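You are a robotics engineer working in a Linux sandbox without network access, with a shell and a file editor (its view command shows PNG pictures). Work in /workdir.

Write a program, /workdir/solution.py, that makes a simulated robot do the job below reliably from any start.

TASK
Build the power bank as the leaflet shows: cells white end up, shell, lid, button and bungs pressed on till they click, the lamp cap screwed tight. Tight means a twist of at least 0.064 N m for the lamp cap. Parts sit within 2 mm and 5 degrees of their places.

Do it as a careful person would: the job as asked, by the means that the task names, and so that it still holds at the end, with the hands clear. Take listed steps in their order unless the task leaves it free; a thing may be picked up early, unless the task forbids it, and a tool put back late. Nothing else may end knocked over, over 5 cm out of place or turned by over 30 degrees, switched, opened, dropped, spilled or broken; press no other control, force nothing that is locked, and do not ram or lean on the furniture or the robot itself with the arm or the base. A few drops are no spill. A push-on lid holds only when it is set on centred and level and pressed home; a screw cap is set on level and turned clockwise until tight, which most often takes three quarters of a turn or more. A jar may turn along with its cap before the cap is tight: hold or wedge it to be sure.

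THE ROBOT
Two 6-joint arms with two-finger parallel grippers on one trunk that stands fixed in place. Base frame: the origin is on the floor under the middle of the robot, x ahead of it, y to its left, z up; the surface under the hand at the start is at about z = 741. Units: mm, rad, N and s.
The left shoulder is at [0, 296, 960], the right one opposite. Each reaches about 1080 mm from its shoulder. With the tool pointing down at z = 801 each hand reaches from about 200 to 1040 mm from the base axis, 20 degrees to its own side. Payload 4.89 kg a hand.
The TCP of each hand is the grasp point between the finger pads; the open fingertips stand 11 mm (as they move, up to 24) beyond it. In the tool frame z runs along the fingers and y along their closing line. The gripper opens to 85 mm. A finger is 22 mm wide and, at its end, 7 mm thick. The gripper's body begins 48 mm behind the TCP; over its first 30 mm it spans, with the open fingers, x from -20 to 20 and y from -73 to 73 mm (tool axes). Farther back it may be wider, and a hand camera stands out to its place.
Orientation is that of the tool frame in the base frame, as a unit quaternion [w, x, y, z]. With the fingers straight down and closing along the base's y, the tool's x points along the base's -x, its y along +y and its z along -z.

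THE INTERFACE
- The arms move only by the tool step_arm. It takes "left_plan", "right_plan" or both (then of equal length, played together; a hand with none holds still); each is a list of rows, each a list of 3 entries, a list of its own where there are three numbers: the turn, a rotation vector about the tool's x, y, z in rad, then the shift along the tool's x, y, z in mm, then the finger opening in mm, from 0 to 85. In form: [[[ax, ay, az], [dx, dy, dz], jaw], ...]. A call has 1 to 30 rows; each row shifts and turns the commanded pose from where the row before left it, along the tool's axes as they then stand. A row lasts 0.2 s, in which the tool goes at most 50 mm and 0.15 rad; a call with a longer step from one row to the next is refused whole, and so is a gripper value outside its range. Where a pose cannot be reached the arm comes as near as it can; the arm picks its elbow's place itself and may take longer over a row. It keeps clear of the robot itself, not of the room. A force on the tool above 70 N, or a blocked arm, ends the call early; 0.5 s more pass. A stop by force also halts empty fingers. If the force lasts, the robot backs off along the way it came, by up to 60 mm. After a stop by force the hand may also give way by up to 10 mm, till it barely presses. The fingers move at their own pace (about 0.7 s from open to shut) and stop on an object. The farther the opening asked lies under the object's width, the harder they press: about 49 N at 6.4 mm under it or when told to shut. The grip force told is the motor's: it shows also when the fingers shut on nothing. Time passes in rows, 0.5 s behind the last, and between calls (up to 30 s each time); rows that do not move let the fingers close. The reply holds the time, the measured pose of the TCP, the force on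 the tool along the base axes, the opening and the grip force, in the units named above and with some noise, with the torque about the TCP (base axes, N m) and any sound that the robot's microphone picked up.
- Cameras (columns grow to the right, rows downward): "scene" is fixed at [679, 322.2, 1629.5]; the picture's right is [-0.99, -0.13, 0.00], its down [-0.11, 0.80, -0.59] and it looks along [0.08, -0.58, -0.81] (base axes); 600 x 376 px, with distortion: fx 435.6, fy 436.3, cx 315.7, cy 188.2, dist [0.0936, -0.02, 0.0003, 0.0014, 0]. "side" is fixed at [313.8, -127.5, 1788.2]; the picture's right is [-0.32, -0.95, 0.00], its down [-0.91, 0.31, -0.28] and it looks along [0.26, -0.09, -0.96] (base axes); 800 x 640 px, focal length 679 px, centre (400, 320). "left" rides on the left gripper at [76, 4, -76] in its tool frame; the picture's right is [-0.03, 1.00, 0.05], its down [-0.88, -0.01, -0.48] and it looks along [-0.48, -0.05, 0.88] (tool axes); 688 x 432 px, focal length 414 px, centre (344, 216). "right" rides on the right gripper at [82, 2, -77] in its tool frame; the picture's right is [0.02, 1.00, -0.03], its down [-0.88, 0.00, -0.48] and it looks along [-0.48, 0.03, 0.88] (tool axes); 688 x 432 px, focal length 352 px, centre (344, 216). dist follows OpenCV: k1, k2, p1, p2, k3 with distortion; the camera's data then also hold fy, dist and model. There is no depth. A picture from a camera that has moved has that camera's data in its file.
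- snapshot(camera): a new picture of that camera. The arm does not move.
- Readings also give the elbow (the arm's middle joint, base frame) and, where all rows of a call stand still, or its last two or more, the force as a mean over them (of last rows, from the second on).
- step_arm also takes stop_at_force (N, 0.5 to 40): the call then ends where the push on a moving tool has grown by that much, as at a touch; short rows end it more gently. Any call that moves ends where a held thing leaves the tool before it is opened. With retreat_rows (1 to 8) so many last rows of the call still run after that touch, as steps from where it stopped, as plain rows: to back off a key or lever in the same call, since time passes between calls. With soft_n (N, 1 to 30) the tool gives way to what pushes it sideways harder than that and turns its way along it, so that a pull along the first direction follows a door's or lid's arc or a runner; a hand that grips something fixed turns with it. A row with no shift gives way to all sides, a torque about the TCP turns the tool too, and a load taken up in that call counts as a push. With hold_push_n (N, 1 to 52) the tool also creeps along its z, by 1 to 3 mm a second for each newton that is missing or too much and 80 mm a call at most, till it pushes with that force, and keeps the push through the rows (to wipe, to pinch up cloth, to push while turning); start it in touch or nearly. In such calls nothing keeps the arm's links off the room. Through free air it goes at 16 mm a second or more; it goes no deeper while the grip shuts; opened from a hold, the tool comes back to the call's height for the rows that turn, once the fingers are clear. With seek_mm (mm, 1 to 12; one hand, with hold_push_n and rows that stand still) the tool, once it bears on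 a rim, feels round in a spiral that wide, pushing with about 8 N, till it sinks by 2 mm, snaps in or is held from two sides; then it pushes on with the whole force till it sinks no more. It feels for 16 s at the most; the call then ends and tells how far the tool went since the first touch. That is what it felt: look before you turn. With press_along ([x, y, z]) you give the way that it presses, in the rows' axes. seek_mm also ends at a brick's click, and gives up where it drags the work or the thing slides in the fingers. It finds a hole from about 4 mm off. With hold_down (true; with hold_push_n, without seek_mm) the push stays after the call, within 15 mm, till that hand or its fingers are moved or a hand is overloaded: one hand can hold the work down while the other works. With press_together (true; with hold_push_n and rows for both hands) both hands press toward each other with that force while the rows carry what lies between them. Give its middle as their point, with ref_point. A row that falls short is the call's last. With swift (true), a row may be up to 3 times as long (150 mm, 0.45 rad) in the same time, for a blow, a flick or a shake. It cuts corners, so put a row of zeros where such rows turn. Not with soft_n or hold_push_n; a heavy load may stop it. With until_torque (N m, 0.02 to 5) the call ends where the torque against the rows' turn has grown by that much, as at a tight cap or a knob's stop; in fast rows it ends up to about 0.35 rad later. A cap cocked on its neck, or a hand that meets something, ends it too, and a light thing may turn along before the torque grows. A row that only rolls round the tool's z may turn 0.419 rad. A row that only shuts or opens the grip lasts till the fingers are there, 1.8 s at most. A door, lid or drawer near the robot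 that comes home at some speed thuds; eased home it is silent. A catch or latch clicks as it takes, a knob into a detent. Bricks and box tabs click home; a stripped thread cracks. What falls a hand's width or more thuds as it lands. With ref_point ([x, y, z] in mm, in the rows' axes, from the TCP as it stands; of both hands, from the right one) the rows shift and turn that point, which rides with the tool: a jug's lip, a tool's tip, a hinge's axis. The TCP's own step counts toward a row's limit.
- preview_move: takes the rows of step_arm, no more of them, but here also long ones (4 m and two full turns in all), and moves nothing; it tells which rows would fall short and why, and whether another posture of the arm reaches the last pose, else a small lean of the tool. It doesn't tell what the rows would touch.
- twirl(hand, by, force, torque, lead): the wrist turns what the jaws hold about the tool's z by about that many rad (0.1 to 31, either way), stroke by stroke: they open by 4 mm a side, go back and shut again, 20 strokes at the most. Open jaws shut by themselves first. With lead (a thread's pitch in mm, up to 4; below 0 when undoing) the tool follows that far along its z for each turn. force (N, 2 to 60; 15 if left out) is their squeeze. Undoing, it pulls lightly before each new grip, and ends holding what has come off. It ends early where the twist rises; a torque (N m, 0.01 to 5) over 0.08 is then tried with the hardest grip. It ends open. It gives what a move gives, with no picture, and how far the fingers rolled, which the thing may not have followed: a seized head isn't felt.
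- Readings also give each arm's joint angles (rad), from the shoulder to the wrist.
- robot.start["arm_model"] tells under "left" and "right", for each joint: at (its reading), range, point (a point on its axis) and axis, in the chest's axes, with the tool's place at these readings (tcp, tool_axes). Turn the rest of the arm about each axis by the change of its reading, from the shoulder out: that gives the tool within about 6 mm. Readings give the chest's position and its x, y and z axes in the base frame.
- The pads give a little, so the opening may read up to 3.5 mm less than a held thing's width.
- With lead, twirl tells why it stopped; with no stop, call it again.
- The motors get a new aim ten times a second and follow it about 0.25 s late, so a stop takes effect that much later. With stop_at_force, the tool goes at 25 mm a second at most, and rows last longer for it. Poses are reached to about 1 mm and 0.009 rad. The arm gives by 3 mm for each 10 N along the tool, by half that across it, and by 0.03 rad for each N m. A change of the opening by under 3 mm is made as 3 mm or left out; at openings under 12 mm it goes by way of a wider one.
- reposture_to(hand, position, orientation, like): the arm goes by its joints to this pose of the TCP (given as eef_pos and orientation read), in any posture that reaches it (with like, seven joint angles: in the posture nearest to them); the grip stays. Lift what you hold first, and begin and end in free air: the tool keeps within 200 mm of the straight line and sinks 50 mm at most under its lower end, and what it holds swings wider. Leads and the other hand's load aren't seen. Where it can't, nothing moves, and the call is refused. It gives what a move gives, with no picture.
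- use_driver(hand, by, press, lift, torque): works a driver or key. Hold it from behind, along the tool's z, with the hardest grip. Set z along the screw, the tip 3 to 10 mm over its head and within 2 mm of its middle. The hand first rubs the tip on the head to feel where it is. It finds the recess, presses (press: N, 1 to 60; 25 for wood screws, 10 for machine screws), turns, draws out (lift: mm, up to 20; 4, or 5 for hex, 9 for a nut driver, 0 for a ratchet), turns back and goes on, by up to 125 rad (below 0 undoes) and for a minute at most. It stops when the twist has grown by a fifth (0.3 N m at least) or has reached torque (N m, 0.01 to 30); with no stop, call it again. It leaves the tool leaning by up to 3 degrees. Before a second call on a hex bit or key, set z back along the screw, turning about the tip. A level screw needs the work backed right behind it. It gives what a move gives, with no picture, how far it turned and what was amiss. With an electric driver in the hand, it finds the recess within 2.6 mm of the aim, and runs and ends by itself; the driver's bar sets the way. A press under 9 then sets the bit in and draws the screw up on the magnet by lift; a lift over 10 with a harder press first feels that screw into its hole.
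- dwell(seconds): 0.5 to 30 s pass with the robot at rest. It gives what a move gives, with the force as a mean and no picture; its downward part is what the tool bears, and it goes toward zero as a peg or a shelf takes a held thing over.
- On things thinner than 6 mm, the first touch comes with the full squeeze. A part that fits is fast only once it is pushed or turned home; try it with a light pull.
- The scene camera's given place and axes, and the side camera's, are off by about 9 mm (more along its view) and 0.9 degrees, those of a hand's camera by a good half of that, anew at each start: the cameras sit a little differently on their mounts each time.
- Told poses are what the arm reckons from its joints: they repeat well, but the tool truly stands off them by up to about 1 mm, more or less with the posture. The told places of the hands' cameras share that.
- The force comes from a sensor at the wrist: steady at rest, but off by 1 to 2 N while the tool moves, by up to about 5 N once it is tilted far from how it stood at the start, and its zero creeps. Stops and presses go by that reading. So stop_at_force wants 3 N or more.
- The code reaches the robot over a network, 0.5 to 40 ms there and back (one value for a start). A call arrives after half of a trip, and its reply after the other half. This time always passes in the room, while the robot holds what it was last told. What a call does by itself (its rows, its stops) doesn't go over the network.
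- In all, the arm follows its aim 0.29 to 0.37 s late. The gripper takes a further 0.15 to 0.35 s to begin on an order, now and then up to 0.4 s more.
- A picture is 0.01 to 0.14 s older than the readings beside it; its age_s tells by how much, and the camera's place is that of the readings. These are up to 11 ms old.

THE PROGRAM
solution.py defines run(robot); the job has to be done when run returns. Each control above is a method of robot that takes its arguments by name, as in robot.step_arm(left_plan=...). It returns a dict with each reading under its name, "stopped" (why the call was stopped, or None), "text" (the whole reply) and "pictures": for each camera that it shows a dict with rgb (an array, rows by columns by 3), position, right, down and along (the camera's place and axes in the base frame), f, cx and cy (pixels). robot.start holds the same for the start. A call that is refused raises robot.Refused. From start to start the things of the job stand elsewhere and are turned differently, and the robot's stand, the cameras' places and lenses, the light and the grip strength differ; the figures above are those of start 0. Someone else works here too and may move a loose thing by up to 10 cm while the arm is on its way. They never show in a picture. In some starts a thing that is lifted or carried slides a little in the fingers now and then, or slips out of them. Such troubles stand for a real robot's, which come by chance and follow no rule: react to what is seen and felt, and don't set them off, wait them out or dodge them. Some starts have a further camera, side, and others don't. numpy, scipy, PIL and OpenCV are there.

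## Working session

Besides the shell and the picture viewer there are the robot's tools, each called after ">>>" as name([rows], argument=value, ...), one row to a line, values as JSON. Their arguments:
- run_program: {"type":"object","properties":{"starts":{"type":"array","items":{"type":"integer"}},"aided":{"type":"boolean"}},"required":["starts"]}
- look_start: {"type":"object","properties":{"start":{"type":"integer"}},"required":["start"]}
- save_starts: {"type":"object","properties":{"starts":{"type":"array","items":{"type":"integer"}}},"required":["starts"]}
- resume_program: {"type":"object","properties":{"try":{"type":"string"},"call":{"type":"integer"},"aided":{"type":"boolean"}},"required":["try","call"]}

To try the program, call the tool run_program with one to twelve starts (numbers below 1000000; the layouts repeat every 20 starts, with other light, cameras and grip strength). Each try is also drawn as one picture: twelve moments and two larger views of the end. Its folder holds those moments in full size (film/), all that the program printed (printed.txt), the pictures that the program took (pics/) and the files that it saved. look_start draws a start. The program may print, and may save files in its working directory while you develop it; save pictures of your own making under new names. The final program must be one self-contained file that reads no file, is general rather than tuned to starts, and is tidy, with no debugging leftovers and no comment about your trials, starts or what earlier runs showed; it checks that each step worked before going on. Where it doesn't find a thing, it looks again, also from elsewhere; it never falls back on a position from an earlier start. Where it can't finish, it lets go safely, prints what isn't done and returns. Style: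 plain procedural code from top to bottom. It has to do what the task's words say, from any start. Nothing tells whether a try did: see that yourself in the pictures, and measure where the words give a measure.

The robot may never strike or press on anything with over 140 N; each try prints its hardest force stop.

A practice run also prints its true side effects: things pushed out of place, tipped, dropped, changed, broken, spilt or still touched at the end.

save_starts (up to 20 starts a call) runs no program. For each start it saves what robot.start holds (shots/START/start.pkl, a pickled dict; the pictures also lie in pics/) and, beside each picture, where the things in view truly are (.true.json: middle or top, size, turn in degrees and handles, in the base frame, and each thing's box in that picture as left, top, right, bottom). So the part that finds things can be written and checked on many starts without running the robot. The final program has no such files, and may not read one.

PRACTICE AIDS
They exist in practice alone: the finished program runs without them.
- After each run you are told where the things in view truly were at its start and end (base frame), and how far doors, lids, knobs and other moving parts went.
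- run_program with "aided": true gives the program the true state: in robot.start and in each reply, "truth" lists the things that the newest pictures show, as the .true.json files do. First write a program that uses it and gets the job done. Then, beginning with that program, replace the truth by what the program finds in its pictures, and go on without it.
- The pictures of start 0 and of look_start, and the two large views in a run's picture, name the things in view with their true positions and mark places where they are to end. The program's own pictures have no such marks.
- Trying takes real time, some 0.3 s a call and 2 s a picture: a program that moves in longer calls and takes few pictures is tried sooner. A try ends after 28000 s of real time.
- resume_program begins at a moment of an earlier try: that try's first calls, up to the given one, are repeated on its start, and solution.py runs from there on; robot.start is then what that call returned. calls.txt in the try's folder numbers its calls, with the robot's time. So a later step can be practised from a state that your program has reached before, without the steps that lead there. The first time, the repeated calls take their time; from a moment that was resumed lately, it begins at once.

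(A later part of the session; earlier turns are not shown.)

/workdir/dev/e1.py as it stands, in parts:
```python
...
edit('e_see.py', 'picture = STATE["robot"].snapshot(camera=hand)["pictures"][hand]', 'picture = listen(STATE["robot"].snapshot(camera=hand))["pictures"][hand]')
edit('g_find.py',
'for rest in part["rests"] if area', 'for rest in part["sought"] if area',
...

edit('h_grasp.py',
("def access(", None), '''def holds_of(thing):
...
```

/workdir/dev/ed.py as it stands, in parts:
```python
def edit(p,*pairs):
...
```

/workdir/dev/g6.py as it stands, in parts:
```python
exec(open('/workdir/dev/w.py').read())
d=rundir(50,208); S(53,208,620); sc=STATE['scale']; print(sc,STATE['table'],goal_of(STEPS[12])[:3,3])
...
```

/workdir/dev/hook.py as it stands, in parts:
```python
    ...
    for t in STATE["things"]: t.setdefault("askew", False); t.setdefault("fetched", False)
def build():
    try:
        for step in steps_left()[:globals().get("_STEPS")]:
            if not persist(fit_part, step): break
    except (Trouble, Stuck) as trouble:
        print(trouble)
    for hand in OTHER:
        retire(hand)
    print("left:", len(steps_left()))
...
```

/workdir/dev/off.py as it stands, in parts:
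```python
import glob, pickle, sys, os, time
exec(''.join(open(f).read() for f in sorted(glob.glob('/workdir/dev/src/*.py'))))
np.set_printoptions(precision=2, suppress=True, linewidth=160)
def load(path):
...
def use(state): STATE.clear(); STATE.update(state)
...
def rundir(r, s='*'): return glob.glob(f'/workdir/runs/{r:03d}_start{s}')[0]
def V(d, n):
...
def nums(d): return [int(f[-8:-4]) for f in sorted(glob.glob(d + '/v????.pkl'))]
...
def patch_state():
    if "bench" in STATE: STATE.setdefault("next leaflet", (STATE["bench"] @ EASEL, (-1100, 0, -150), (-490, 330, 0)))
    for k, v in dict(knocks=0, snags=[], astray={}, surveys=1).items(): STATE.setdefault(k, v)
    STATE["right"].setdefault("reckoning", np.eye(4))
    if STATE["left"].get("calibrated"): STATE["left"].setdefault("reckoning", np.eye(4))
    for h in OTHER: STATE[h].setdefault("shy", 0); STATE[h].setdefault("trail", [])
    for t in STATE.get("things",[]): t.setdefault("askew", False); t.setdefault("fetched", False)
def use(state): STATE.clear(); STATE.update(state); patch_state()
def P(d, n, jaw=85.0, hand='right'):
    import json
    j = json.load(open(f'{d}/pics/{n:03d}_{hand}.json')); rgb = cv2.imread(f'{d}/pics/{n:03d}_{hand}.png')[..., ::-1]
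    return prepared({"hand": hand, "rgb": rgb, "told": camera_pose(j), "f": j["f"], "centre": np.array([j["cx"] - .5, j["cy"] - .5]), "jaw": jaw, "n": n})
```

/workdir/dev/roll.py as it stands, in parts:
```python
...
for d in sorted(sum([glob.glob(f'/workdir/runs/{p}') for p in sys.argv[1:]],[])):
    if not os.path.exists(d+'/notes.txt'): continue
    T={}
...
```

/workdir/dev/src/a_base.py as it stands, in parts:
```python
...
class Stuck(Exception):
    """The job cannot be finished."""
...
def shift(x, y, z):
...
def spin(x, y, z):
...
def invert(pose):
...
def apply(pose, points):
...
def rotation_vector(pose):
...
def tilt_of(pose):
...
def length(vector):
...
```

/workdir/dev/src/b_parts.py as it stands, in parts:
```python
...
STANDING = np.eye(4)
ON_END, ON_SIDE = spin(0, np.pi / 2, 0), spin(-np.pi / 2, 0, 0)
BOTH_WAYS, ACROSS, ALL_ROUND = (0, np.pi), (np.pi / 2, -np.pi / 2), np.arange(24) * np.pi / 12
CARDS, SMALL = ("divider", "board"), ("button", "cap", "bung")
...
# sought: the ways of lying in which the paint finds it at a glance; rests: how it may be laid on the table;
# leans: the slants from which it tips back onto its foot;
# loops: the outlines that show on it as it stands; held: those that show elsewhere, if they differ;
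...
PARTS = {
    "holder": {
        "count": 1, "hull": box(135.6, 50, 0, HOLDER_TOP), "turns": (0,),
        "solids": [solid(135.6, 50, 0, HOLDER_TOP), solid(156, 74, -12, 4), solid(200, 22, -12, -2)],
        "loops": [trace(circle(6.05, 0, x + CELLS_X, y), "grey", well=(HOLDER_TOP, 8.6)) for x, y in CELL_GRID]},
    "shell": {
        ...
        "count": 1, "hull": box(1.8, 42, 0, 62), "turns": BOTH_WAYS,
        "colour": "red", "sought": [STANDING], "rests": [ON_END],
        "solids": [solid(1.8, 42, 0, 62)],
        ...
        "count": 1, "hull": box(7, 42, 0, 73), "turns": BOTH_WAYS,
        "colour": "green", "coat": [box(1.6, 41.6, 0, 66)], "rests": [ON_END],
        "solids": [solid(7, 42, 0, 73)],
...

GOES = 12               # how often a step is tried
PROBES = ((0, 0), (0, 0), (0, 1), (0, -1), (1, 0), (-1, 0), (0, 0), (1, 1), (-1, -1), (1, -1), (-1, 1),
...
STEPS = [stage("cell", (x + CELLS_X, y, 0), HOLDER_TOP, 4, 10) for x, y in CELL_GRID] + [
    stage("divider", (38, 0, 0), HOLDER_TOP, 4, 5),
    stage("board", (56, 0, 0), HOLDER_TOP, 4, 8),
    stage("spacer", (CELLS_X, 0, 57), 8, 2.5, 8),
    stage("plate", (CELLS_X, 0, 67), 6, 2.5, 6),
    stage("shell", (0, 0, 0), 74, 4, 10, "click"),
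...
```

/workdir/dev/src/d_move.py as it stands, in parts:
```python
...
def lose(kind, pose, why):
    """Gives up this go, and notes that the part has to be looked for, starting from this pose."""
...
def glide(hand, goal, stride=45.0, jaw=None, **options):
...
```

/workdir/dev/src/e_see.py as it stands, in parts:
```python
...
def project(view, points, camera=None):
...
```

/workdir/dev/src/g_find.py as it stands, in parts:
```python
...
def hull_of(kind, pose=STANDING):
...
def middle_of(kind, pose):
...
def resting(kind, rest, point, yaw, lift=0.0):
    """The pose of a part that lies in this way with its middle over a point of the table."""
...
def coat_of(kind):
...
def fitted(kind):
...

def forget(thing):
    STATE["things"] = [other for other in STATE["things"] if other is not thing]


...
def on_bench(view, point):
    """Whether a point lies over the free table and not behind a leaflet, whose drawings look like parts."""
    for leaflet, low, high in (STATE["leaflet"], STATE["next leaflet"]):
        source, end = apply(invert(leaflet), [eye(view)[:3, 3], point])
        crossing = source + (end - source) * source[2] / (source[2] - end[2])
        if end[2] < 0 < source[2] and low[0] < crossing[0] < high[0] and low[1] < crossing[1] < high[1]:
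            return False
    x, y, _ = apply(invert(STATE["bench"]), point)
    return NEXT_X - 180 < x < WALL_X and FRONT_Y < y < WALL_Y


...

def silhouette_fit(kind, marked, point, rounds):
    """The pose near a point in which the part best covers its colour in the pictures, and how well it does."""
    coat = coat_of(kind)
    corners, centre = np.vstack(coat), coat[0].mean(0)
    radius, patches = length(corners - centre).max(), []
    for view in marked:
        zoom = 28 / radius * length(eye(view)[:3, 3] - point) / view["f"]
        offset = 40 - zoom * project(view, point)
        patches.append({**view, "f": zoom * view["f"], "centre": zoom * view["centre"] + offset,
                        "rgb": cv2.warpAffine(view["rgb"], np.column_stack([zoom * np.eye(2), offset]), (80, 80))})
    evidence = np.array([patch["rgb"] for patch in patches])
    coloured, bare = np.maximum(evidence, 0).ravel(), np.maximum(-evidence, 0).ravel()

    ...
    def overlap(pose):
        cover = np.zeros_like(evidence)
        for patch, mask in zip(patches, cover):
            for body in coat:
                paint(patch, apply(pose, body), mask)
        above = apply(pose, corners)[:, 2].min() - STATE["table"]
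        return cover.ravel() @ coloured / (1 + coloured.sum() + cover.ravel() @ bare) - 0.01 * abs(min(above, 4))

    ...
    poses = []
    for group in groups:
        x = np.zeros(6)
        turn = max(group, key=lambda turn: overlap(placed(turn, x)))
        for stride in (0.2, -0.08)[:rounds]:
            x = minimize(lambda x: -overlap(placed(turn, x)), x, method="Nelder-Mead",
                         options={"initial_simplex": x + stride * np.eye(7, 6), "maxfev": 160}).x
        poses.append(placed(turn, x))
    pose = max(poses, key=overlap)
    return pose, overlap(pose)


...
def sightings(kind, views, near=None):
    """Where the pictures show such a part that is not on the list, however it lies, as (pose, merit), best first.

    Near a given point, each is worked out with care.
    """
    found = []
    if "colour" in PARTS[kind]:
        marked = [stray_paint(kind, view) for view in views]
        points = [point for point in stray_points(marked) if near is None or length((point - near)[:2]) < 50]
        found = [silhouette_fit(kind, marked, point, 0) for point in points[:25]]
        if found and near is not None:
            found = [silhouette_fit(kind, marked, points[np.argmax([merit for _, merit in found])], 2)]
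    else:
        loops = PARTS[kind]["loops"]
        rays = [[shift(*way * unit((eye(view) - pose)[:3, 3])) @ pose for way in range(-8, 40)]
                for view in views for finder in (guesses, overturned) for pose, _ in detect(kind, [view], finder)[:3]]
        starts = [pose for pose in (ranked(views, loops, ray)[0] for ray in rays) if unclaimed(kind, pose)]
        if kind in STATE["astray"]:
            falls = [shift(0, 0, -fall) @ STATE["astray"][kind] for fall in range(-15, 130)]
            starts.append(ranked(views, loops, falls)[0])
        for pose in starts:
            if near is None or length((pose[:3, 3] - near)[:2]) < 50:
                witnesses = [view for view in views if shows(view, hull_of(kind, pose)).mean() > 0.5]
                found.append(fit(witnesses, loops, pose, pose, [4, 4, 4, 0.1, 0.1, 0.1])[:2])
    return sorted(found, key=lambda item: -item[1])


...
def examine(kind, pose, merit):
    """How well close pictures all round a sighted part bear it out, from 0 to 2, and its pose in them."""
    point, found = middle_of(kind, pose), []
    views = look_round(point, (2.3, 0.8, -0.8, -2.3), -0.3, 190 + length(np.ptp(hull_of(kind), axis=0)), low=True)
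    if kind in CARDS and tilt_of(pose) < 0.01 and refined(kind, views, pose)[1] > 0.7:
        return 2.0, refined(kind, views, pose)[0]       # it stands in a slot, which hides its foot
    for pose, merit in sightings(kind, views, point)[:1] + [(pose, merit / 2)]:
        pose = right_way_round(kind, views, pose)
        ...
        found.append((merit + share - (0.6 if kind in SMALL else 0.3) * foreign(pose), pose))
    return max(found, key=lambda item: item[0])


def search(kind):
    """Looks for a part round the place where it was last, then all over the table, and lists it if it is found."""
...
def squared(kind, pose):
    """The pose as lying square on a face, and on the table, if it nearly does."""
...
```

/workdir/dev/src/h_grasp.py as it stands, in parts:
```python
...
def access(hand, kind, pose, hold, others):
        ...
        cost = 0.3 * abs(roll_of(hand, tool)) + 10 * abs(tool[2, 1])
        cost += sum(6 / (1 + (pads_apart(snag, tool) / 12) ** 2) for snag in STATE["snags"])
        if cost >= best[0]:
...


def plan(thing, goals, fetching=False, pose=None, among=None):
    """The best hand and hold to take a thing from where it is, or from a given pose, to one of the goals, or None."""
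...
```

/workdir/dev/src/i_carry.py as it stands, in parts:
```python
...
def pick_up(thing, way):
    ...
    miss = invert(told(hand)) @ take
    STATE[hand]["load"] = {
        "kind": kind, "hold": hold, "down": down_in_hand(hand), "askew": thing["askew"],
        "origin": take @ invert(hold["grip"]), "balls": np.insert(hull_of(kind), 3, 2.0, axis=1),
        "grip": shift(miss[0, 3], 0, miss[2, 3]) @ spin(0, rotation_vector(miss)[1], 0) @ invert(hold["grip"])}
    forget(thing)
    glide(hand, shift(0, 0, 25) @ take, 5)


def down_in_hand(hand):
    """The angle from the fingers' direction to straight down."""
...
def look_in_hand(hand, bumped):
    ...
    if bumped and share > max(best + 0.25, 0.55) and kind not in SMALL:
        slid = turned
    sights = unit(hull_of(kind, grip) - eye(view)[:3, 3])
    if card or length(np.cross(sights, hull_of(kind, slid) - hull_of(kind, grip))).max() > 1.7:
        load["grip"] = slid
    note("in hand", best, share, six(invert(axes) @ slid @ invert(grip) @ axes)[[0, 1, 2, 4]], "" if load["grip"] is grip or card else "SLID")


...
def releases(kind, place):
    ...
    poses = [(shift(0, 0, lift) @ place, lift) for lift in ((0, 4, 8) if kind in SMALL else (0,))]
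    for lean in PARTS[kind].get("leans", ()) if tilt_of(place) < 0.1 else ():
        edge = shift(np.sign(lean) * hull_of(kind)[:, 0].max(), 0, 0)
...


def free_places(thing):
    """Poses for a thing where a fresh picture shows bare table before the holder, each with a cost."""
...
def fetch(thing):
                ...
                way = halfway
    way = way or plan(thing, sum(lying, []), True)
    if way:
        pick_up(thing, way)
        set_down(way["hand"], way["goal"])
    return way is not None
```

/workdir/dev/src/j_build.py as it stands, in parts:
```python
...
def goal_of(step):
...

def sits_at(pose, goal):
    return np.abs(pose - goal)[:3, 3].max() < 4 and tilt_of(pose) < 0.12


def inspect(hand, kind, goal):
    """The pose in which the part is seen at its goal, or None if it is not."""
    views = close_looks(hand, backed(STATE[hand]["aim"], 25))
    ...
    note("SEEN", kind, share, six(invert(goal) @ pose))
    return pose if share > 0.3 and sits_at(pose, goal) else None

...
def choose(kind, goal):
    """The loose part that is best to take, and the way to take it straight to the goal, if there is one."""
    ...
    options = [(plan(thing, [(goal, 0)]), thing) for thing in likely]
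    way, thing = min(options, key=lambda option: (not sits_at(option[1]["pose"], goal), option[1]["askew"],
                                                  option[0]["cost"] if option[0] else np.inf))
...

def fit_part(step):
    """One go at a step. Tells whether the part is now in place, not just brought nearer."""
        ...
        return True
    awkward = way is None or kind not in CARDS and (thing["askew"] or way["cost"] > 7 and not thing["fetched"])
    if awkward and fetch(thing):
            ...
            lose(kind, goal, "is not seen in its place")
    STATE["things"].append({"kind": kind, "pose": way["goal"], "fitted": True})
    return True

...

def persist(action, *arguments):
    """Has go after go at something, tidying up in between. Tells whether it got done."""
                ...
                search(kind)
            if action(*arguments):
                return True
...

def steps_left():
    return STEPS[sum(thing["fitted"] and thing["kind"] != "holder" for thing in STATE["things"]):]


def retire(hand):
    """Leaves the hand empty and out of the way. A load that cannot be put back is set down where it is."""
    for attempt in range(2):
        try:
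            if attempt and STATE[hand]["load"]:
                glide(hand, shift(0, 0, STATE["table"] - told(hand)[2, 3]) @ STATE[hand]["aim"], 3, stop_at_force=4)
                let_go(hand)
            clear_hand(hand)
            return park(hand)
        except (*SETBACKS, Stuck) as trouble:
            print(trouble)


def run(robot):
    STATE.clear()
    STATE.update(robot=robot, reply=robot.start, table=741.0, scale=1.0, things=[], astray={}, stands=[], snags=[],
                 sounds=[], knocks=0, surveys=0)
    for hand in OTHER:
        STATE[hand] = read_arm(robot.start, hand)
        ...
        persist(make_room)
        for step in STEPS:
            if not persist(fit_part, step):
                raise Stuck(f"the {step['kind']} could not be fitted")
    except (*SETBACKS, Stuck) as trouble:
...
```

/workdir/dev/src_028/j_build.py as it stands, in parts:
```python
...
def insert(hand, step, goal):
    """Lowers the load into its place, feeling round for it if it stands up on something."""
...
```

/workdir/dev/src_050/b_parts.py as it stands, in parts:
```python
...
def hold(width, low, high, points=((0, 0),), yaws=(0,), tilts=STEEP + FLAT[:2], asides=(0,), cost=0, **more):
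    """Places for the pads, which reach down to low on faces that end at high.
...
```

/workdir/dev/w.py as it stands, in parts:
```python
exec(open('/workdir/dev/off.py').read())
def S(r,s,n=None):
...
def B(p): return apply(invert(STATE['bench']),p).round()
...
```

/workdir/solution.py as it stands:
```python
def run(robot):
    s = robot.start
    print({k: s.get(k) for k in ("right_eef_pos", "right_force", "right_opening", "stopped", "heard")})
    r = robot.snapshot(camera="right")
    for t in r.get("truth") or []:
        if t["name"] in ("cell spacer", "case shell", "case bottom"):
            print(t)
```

```bash
cd /workdir/dev; cat > /tmp/e.py <<'EOF'
import sys; sys.path.insert(0,'/workdir/dev')
from ed import edit
edit('b_parts.py',
'''"colour": "red", "sought": [STANDING], "rests": [ON_END],''', '''"colour": "red", "sought": [STANDING], "rests": [ON_END], "leans": (-.9, -.5, .5, .9),''',
'''"coat": [box(1.6, 41.6, 0, 66)], "rests": [ON_END],''', '''"coat": [box(1.6, 41.6, 0, 66)], "rests": [ON_END], "leans": (-.9, -.5, .5, .9),''',
'''# leans: the slants from which it tips back onto its foot;''', '''# leans: the slants from which it tips back onto its foot, or a card onto its face;''')
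edit('g_find.py',
'''        if end[2] < 0 < source[2] and''', '''        if end[2] < (10 if end[1] > 25 else 0) < source[2] and''',
''' and low[0] < crossing[0] < high[0] and low[1] < crossing[1] < high[1]:''', ''' and ((low < crossing) & (crossing < high))[:2].all():''',
'''"""Whether a point lies over the free table and not behind a leaflet, whose''', '''"""Whether a point lies over the free table and not on or behind a leaflet, whose''',
'''def silhouette_fit(kind, marked, point, rounds):
    """The pose near a point in which the part best covers its colour in the pictures, and how well it does."""''',
'''def silhouette_fits(kind, marked, point, rounds):
    """Poses near a point in which the part covers its colour in the pictures, as (pose, merit), best first."""''',
'''        above = apply(pose, corners)[:, 2].min() - STATE["table"]
        return cover.ravel() @ coloured / (1 + coloured.sum() + cover.ravel() @ bare) - 0.01 * abs(min(above, 4))''',
'''        return cover.ravel() @ coloured / (1 + coloured.sum() + cover.ravel() @ bare) - 0.01 * off_table(kind, pose)''',
'''    corners, centre = np.vstack(coat), coat[0].mean(0)
    radius, patches = length(corners - centre).max(), []''', '''    centre = coat[0].mean(0)
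    radius, patches = length(np.vstack(coat) - centre).max(), []''',
'''    pose = max(poses, key=overlap)
    return pose, overlap(pose)''', '''    return sorted([(pose, overlap(pose)) for pose in poses], key=lambda item: -item[1])''',
'''def silhouette_fits(''', '''def off_table(kind, pose):
    """How far the part would sink into the table or, up to 3 mm, float over it."""
    return abs(min(apply(pose, np.vstack(coat_of(kind)))[:, 2].min() - STATE["table"], 3))


def silhouette_fits(''',
'''[silhouette_fit(kind, marked, point, 0) for point''', '''[silhouette_fits(kind, marked, point, 0)[0] for point''',
'''found = [silhouette_fit(kind, marked, points[np.argmax([merit for _, merit in found])], 2)]''',
'''found = silhouette_fits(kind, marked, points[np.argmax([merit for _, merit in found])], 2)''',
'''    for pose, merit in sightings(kind, views, point)[:1] + [(pose, merit / 2)]:''',
'''    for pose, merit in sightings(kind, views, point)[:9 if kind in SMALL else 1] + [(pose, merit / 2)]:''',
'''    return max(found, key=lambda item: item[0])


def search''', '''    return max(found, key=lambda item: item[0] - 0.1 * off_table(kind, item[1]) * (kind in SMALL))


def search''')
edit('h_grasp.py', 'sum(6 / (1', 'sum(15 / (1')
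edit('i_carry.py',
'''    forget(thing)
    glide(hand, shift(0, 0, 25) @ take, 5)''', '''    forget(thing)
    glide(hand, shift(0, 0, 25) @ take, 5)''',
'''    STATE[hand]["load"] = {
        "kind": kind, "hold": hold, "down": down_in_hand(hand), "askew": thing["askew"],
        "origin": take @ invert(hold["grip"]), "balls": np.insert(hull_of(kind), 3, 2.0, axis=1),
        "grip": shift(miss[0, 3], 0, miss[2, 3]) @ spin(0, rotation_vector(miss)[1], 0) @ invert(hold["grip"])}
''', '''    grip = shift(miss[0, 3], 0, miss[2, 3]) @ spin(0, rotation_vector(miss)[1], 0) @ invert(hold["grip"])
    STATE[hand]["load"] = {
        "kind": kind, "hold": hold, "grip": grip, "taken": grip, "down": down_in_hand(hand), "askew": thing["askew"],
        "origin": take @ invert(hold["grip"]), "balls": np.insert(hull_of(kind), 3, 2.0, axis=1)}
''',
'''        slid = turned
''', '''        slid = turned
    risen = max(0, -(invert(axes) @ slid @ invert(load["taken"]) @ axes)[2, 3])
    slid = shift(*risen * axes[:3, 2]) @ slid       # nothing slides upward
''',
('''    for lean in PARTS[kind].get("leans", ()) if''', '''def free_places'''),
'''    x, y, _ = hull_of(kind).max(0)
    for lean in PARTS[kind].get("leans", ()) if kind in CARDS or tilt_of(place) < 0.1 else ():
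        corner, turn = ((0, y, 0), spin(0, 0, -lean)) if kind in CARDS else ((x, 0, 0), spin(0, lean, 0))
        edge = shift(*np.sign(lean) * np.array(corner))
        poses.append((place @ edge @ turn @ invert(edge), 10 * abs(lean)))
    return poses


''',
'''    way = way or plan(thing, sum(lying, []), True)
''', '''    way = way or plan(thing, sum(lying, []), True)
    if way is None and thing["askew"]:
        as_it_lies = spin(*rotation_vector(thing["pose"]))
        way = plan(thing, [(resting(thing["kind"], as_it_lies, middle_of(thing["kind"], place), yaw), cost)
                           for place, cost in places[:2] for yaw in ALL_ROUND[::2]], True)
''')
edit('j_build.py',
('def sits_at(', 'def inspect('), '''def sits_at(kind, pose, goal):
    misses = np.r_[(pose - goal)[:2, 3], (hull_of(kind, pose) - hull_of(kind, goal))[:, 2]]
    return np.abs(misses).max() < 4 and tilt_of(pose) < 0.12


''',
'''def inspect(hand, kind, goal):
    """The pose in which the part is seen at its goal, or None if it is not."""''',
'''def inspect(hand, kind, goal, least=0.3):
    """The pose in which at least this share of the part's outline is seen at its goal, or None."""''',
'share > 0.3 and sits_at(pose, goal)', 'share > least and sits_at(kind, pose, goal)',
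'''not sits_at(option[1]["pose"], goal)''', '''not sits_at(kind, option[1]["pose"], goal)''',
('def fit_part(step):', '    awkward ='), '''def steps_left():
    done = [thing.get("step") for thing in STATE["things"]]
    return [step for step in STEPS if step not in done]


def check_plate(hand):
    """The shell's click can toss the plate off its pins, and then it has to be fitted again."""
    for plate in fitted("plate"):
        if inspect(hand, "plate", plate["pose"], 0.6) is None:
            forget(plate)
            lose("plate", plate["pose"], "seems to have left its pins")


def fit_next():
    """One go at the next step. Tells whether the part is now in place, not just brought nearer."""
    step = steps_left()[0]
    kind, goal = step["kind"], goal_of(step)
    thing, way = choose(kind, goal)
    if sits_at(kind, thing["pose"], goal) and not step["finish"]:
        thing.update(fitted=True, step=step)
        return True
''',
'''"fitted": True})
    return True''', '''"fitted": True, "step": step})
    if kind == "shell":
        check_plate(hand)
    return True''',
'def persist(action, *arguments):', 'def persist(action):', 'if action(*arguments):', 'if action():',
('def steps_left():\n    return STEPS[sum', 'def retire'), '',
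'''        for step in STEPS:
            if not persist(fit_part, step):
                raise Stuck(f"the {step['kind']} could not be fitted")''',
'''        while steps_left():
            if not persist(fit_next):
                raise Stuck(f"the {steps_left()[0]['kind']} could not be fitted")''')
edit('b_parts.py', 'GOES = 12 ', 'GOES = 16 ')
s=open('/workdir/dev/hook.py').read()
s=s.replace('''        for step in steps_left()[:globals().get("_STEPS")]:
            if not persist(fit_part, step): break''','''        for _ in range(globals().get("_STEPS", 99)):
            if not steps_left() or not persist(fit_next): break''')
P='''    for h in OTHER:
        if STATE[h].get("load"): STATE[h]["load"].setdefault("taken", STATE[h]["load"]["grip"])
    _f = [t for t in STATE.get("things", []) if t.get("fitted") and t["kind"] != "holder"]
    if not any("step" in t for t in _f):
        for t, st in zip(sorted(_f, key=lambda t: [s["kind"] for s in STEPS].index(t["kind"])), STEPS): t["step"] = st
'''
s=s.replace('def build():',P+'def build():'); open('/workdir/dev/hook.py','w').write(s)
s=open('/workdir/dev/off.py').read()
s=s.replace('def use(state): STATE.clear(); STATE.update(state); patch_state()',P+'def use(state): STATE.clear(); STATE.update(state); patch_state()'); open('/workdir/dev/off.py','w').write(s)
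EOF
python3 /tmp/e.py && python3 final.py
cat > g7.py <<'EOF'
# plate seen inside the shell
exec(open('/workdir/dev/w.py').read())
out=[]
for d in sorted(glob.glob('/workdir/runs/04[479]_*')+glob.glob('/workdir/runs/053_*')):
    for l in open(d+'/notes.txt'):
        if 'SEEN shell' in l:
            N=nums(d); i=N.index(int(l.split()[0])); vs=[V(d,n) for n in N[i-1:i+1]]
            close_looks=lambda *a: vs; note=lambda *a: out.append([a[2],*a[3][:3]])
            inspect('right','plate',fitted('plate')[0]['pose'])
print(np.percentile(out,[0,5,20,50,95,100],axis=0))
EOF
python3 g7.py
cat > g1.py <<'EOF'
exec(open('/workdir/dev/w.py').read())
d=rundir(53,208); N=nums(d); note=lambda *a:0
for last,truth in ((649,'down'),(683,'side'),(717,'side'),(776,'side'),(868,'end'),(902,'end'),(935,'stand'),(968,'side'),(1009,'stand'),(1048,'side')):
    ns=N[N.index(last)-3:N.index(last)+1]; vs=[V(d,n) for n in ns]
    pose,m=min(sightings('bung',vs),key=lambda x:length(project(vs[0],x[0][:3,3])-vs[0]['centre']))
    look_round=lambda *a,**k: vs; t0=time.time()
    sc,q=examine('bung',pose,m); q=squared('bung',q)
    print(last,truth,round(sc,2),q[2,:3],B(q[:3,3]),round(time.time()-t0,1))
EOF
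python3 g1.py
```

```text
unused top: {'run'}
1952 lines
[[ 0.18 -1.1  -0.8  -5.1 ]
 [ 0.83 -0.76 -0.67 -1.16]
 [ 0.86 -0.6  -0.2  -1.  ]
 [ 0.92 -0.2   0.25 -0.5 ]
 [ 0.97  1.07  1.05  0.25]
 [ 0.98  1.6   1.4   0.4 ]]
649 down 1.65 [ 0.  0. -1.] [ 278. -148.   12.] 2.2
683 side 1.63 [ 1. -0. -0.] [276. -93.   5.] 2.0
717 side 1.64 [1. 0. 0.] [277. -92.   5.] 2.1
776 side 1.59 [ 1. -0. -0.] [265. -81.   5.] 2.2
868 end 1.69 [ 0. -1.  0.] [ -86. -200.    8.] 2.1
902 end 1.64 [0. 1. 0.] [ -98. -235.    8.] 2.0
935 stand 1.78 [0. 0. 1.] [ -80. -184.    0.] 2.0
968 side 1.62 [1. 0. 0.] [ -88. -214.    5.] 2.1
1009 stand 1.66 [-0.  0.  1.] [ -59. -256.    0.] 2.1
1048 side 1.58 [ 1. -0. -0.] [ -73. -196.    5.] 2.2
```

```bash
cd /workdir/dev; ls; ls src; wc -l src/*.py ../solution.py
```

```text
b1.py
b2.py
b3.py
b4.py
b5.py
b6.py
b7.py
b8.py
build.sh
c1.py
c2.py
c3.py
c4.py
c5.py
c6.py
cal1.pkl
cv.py
d1.py
d2.py
d3.py
d4.py
d5.py
d6.py
d7.py
d8.py
e1.py
ed.py
fin.py
final.py
g1.py
g2.py
g3.py
g4.py
g5.py
g6.py
g7.py
h1.py
h2.py
hook.py
k1.py
k2.py
k3.py
lean.py
lib0.py
m1.py
m2.py
m3.py
mats.pkl
mk_things.py
mkresume.py
off.py
p1.py
p2.py
p3.py
p4.py
p5.py
p6.py
p7.py
p8.py
q.py
r1.py
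rep.sh
resume.py
roll.py
scene_0.png
scene_12.png
scene_18.png
scene_6.png
sheet.py
show.py
side_0.png
side_12.png
side_16.png
side_4.png
side_8.png
sol_050.py
src
src_028
src_043
src_044
src_049
src_050
st.py
st2.py
st3.py
st4.py
t1.py
t2.py
t3.py
t4.py
t5.py
t6.py
t7.py
t8.py
t9.py
t_gather.py
t_survey.py
things.pkl
tile.py
tr.py
truth.pkl
truth.py
v.png
v2.png
w.py
z.py
zb.py
zt.py
a_base.py
b_parts.py
c_arm.py
d_move.py
e_see.py
f_setup.py
g_find.py
h_grasp.py
i_carry.py
j_build.py
    98 src/a_base.py
   175 src/b_parts.py
   139 src/c_arm.py
   181 src/d_move.py
   227 src/e_see.py
   114 src/f_setup.py
   461 src/g_find.py
    93 src/h_grasp.py
   235 src/i_carry.py
   245 src/j_build.py
  1951 ../solution.py
  3919 total
```

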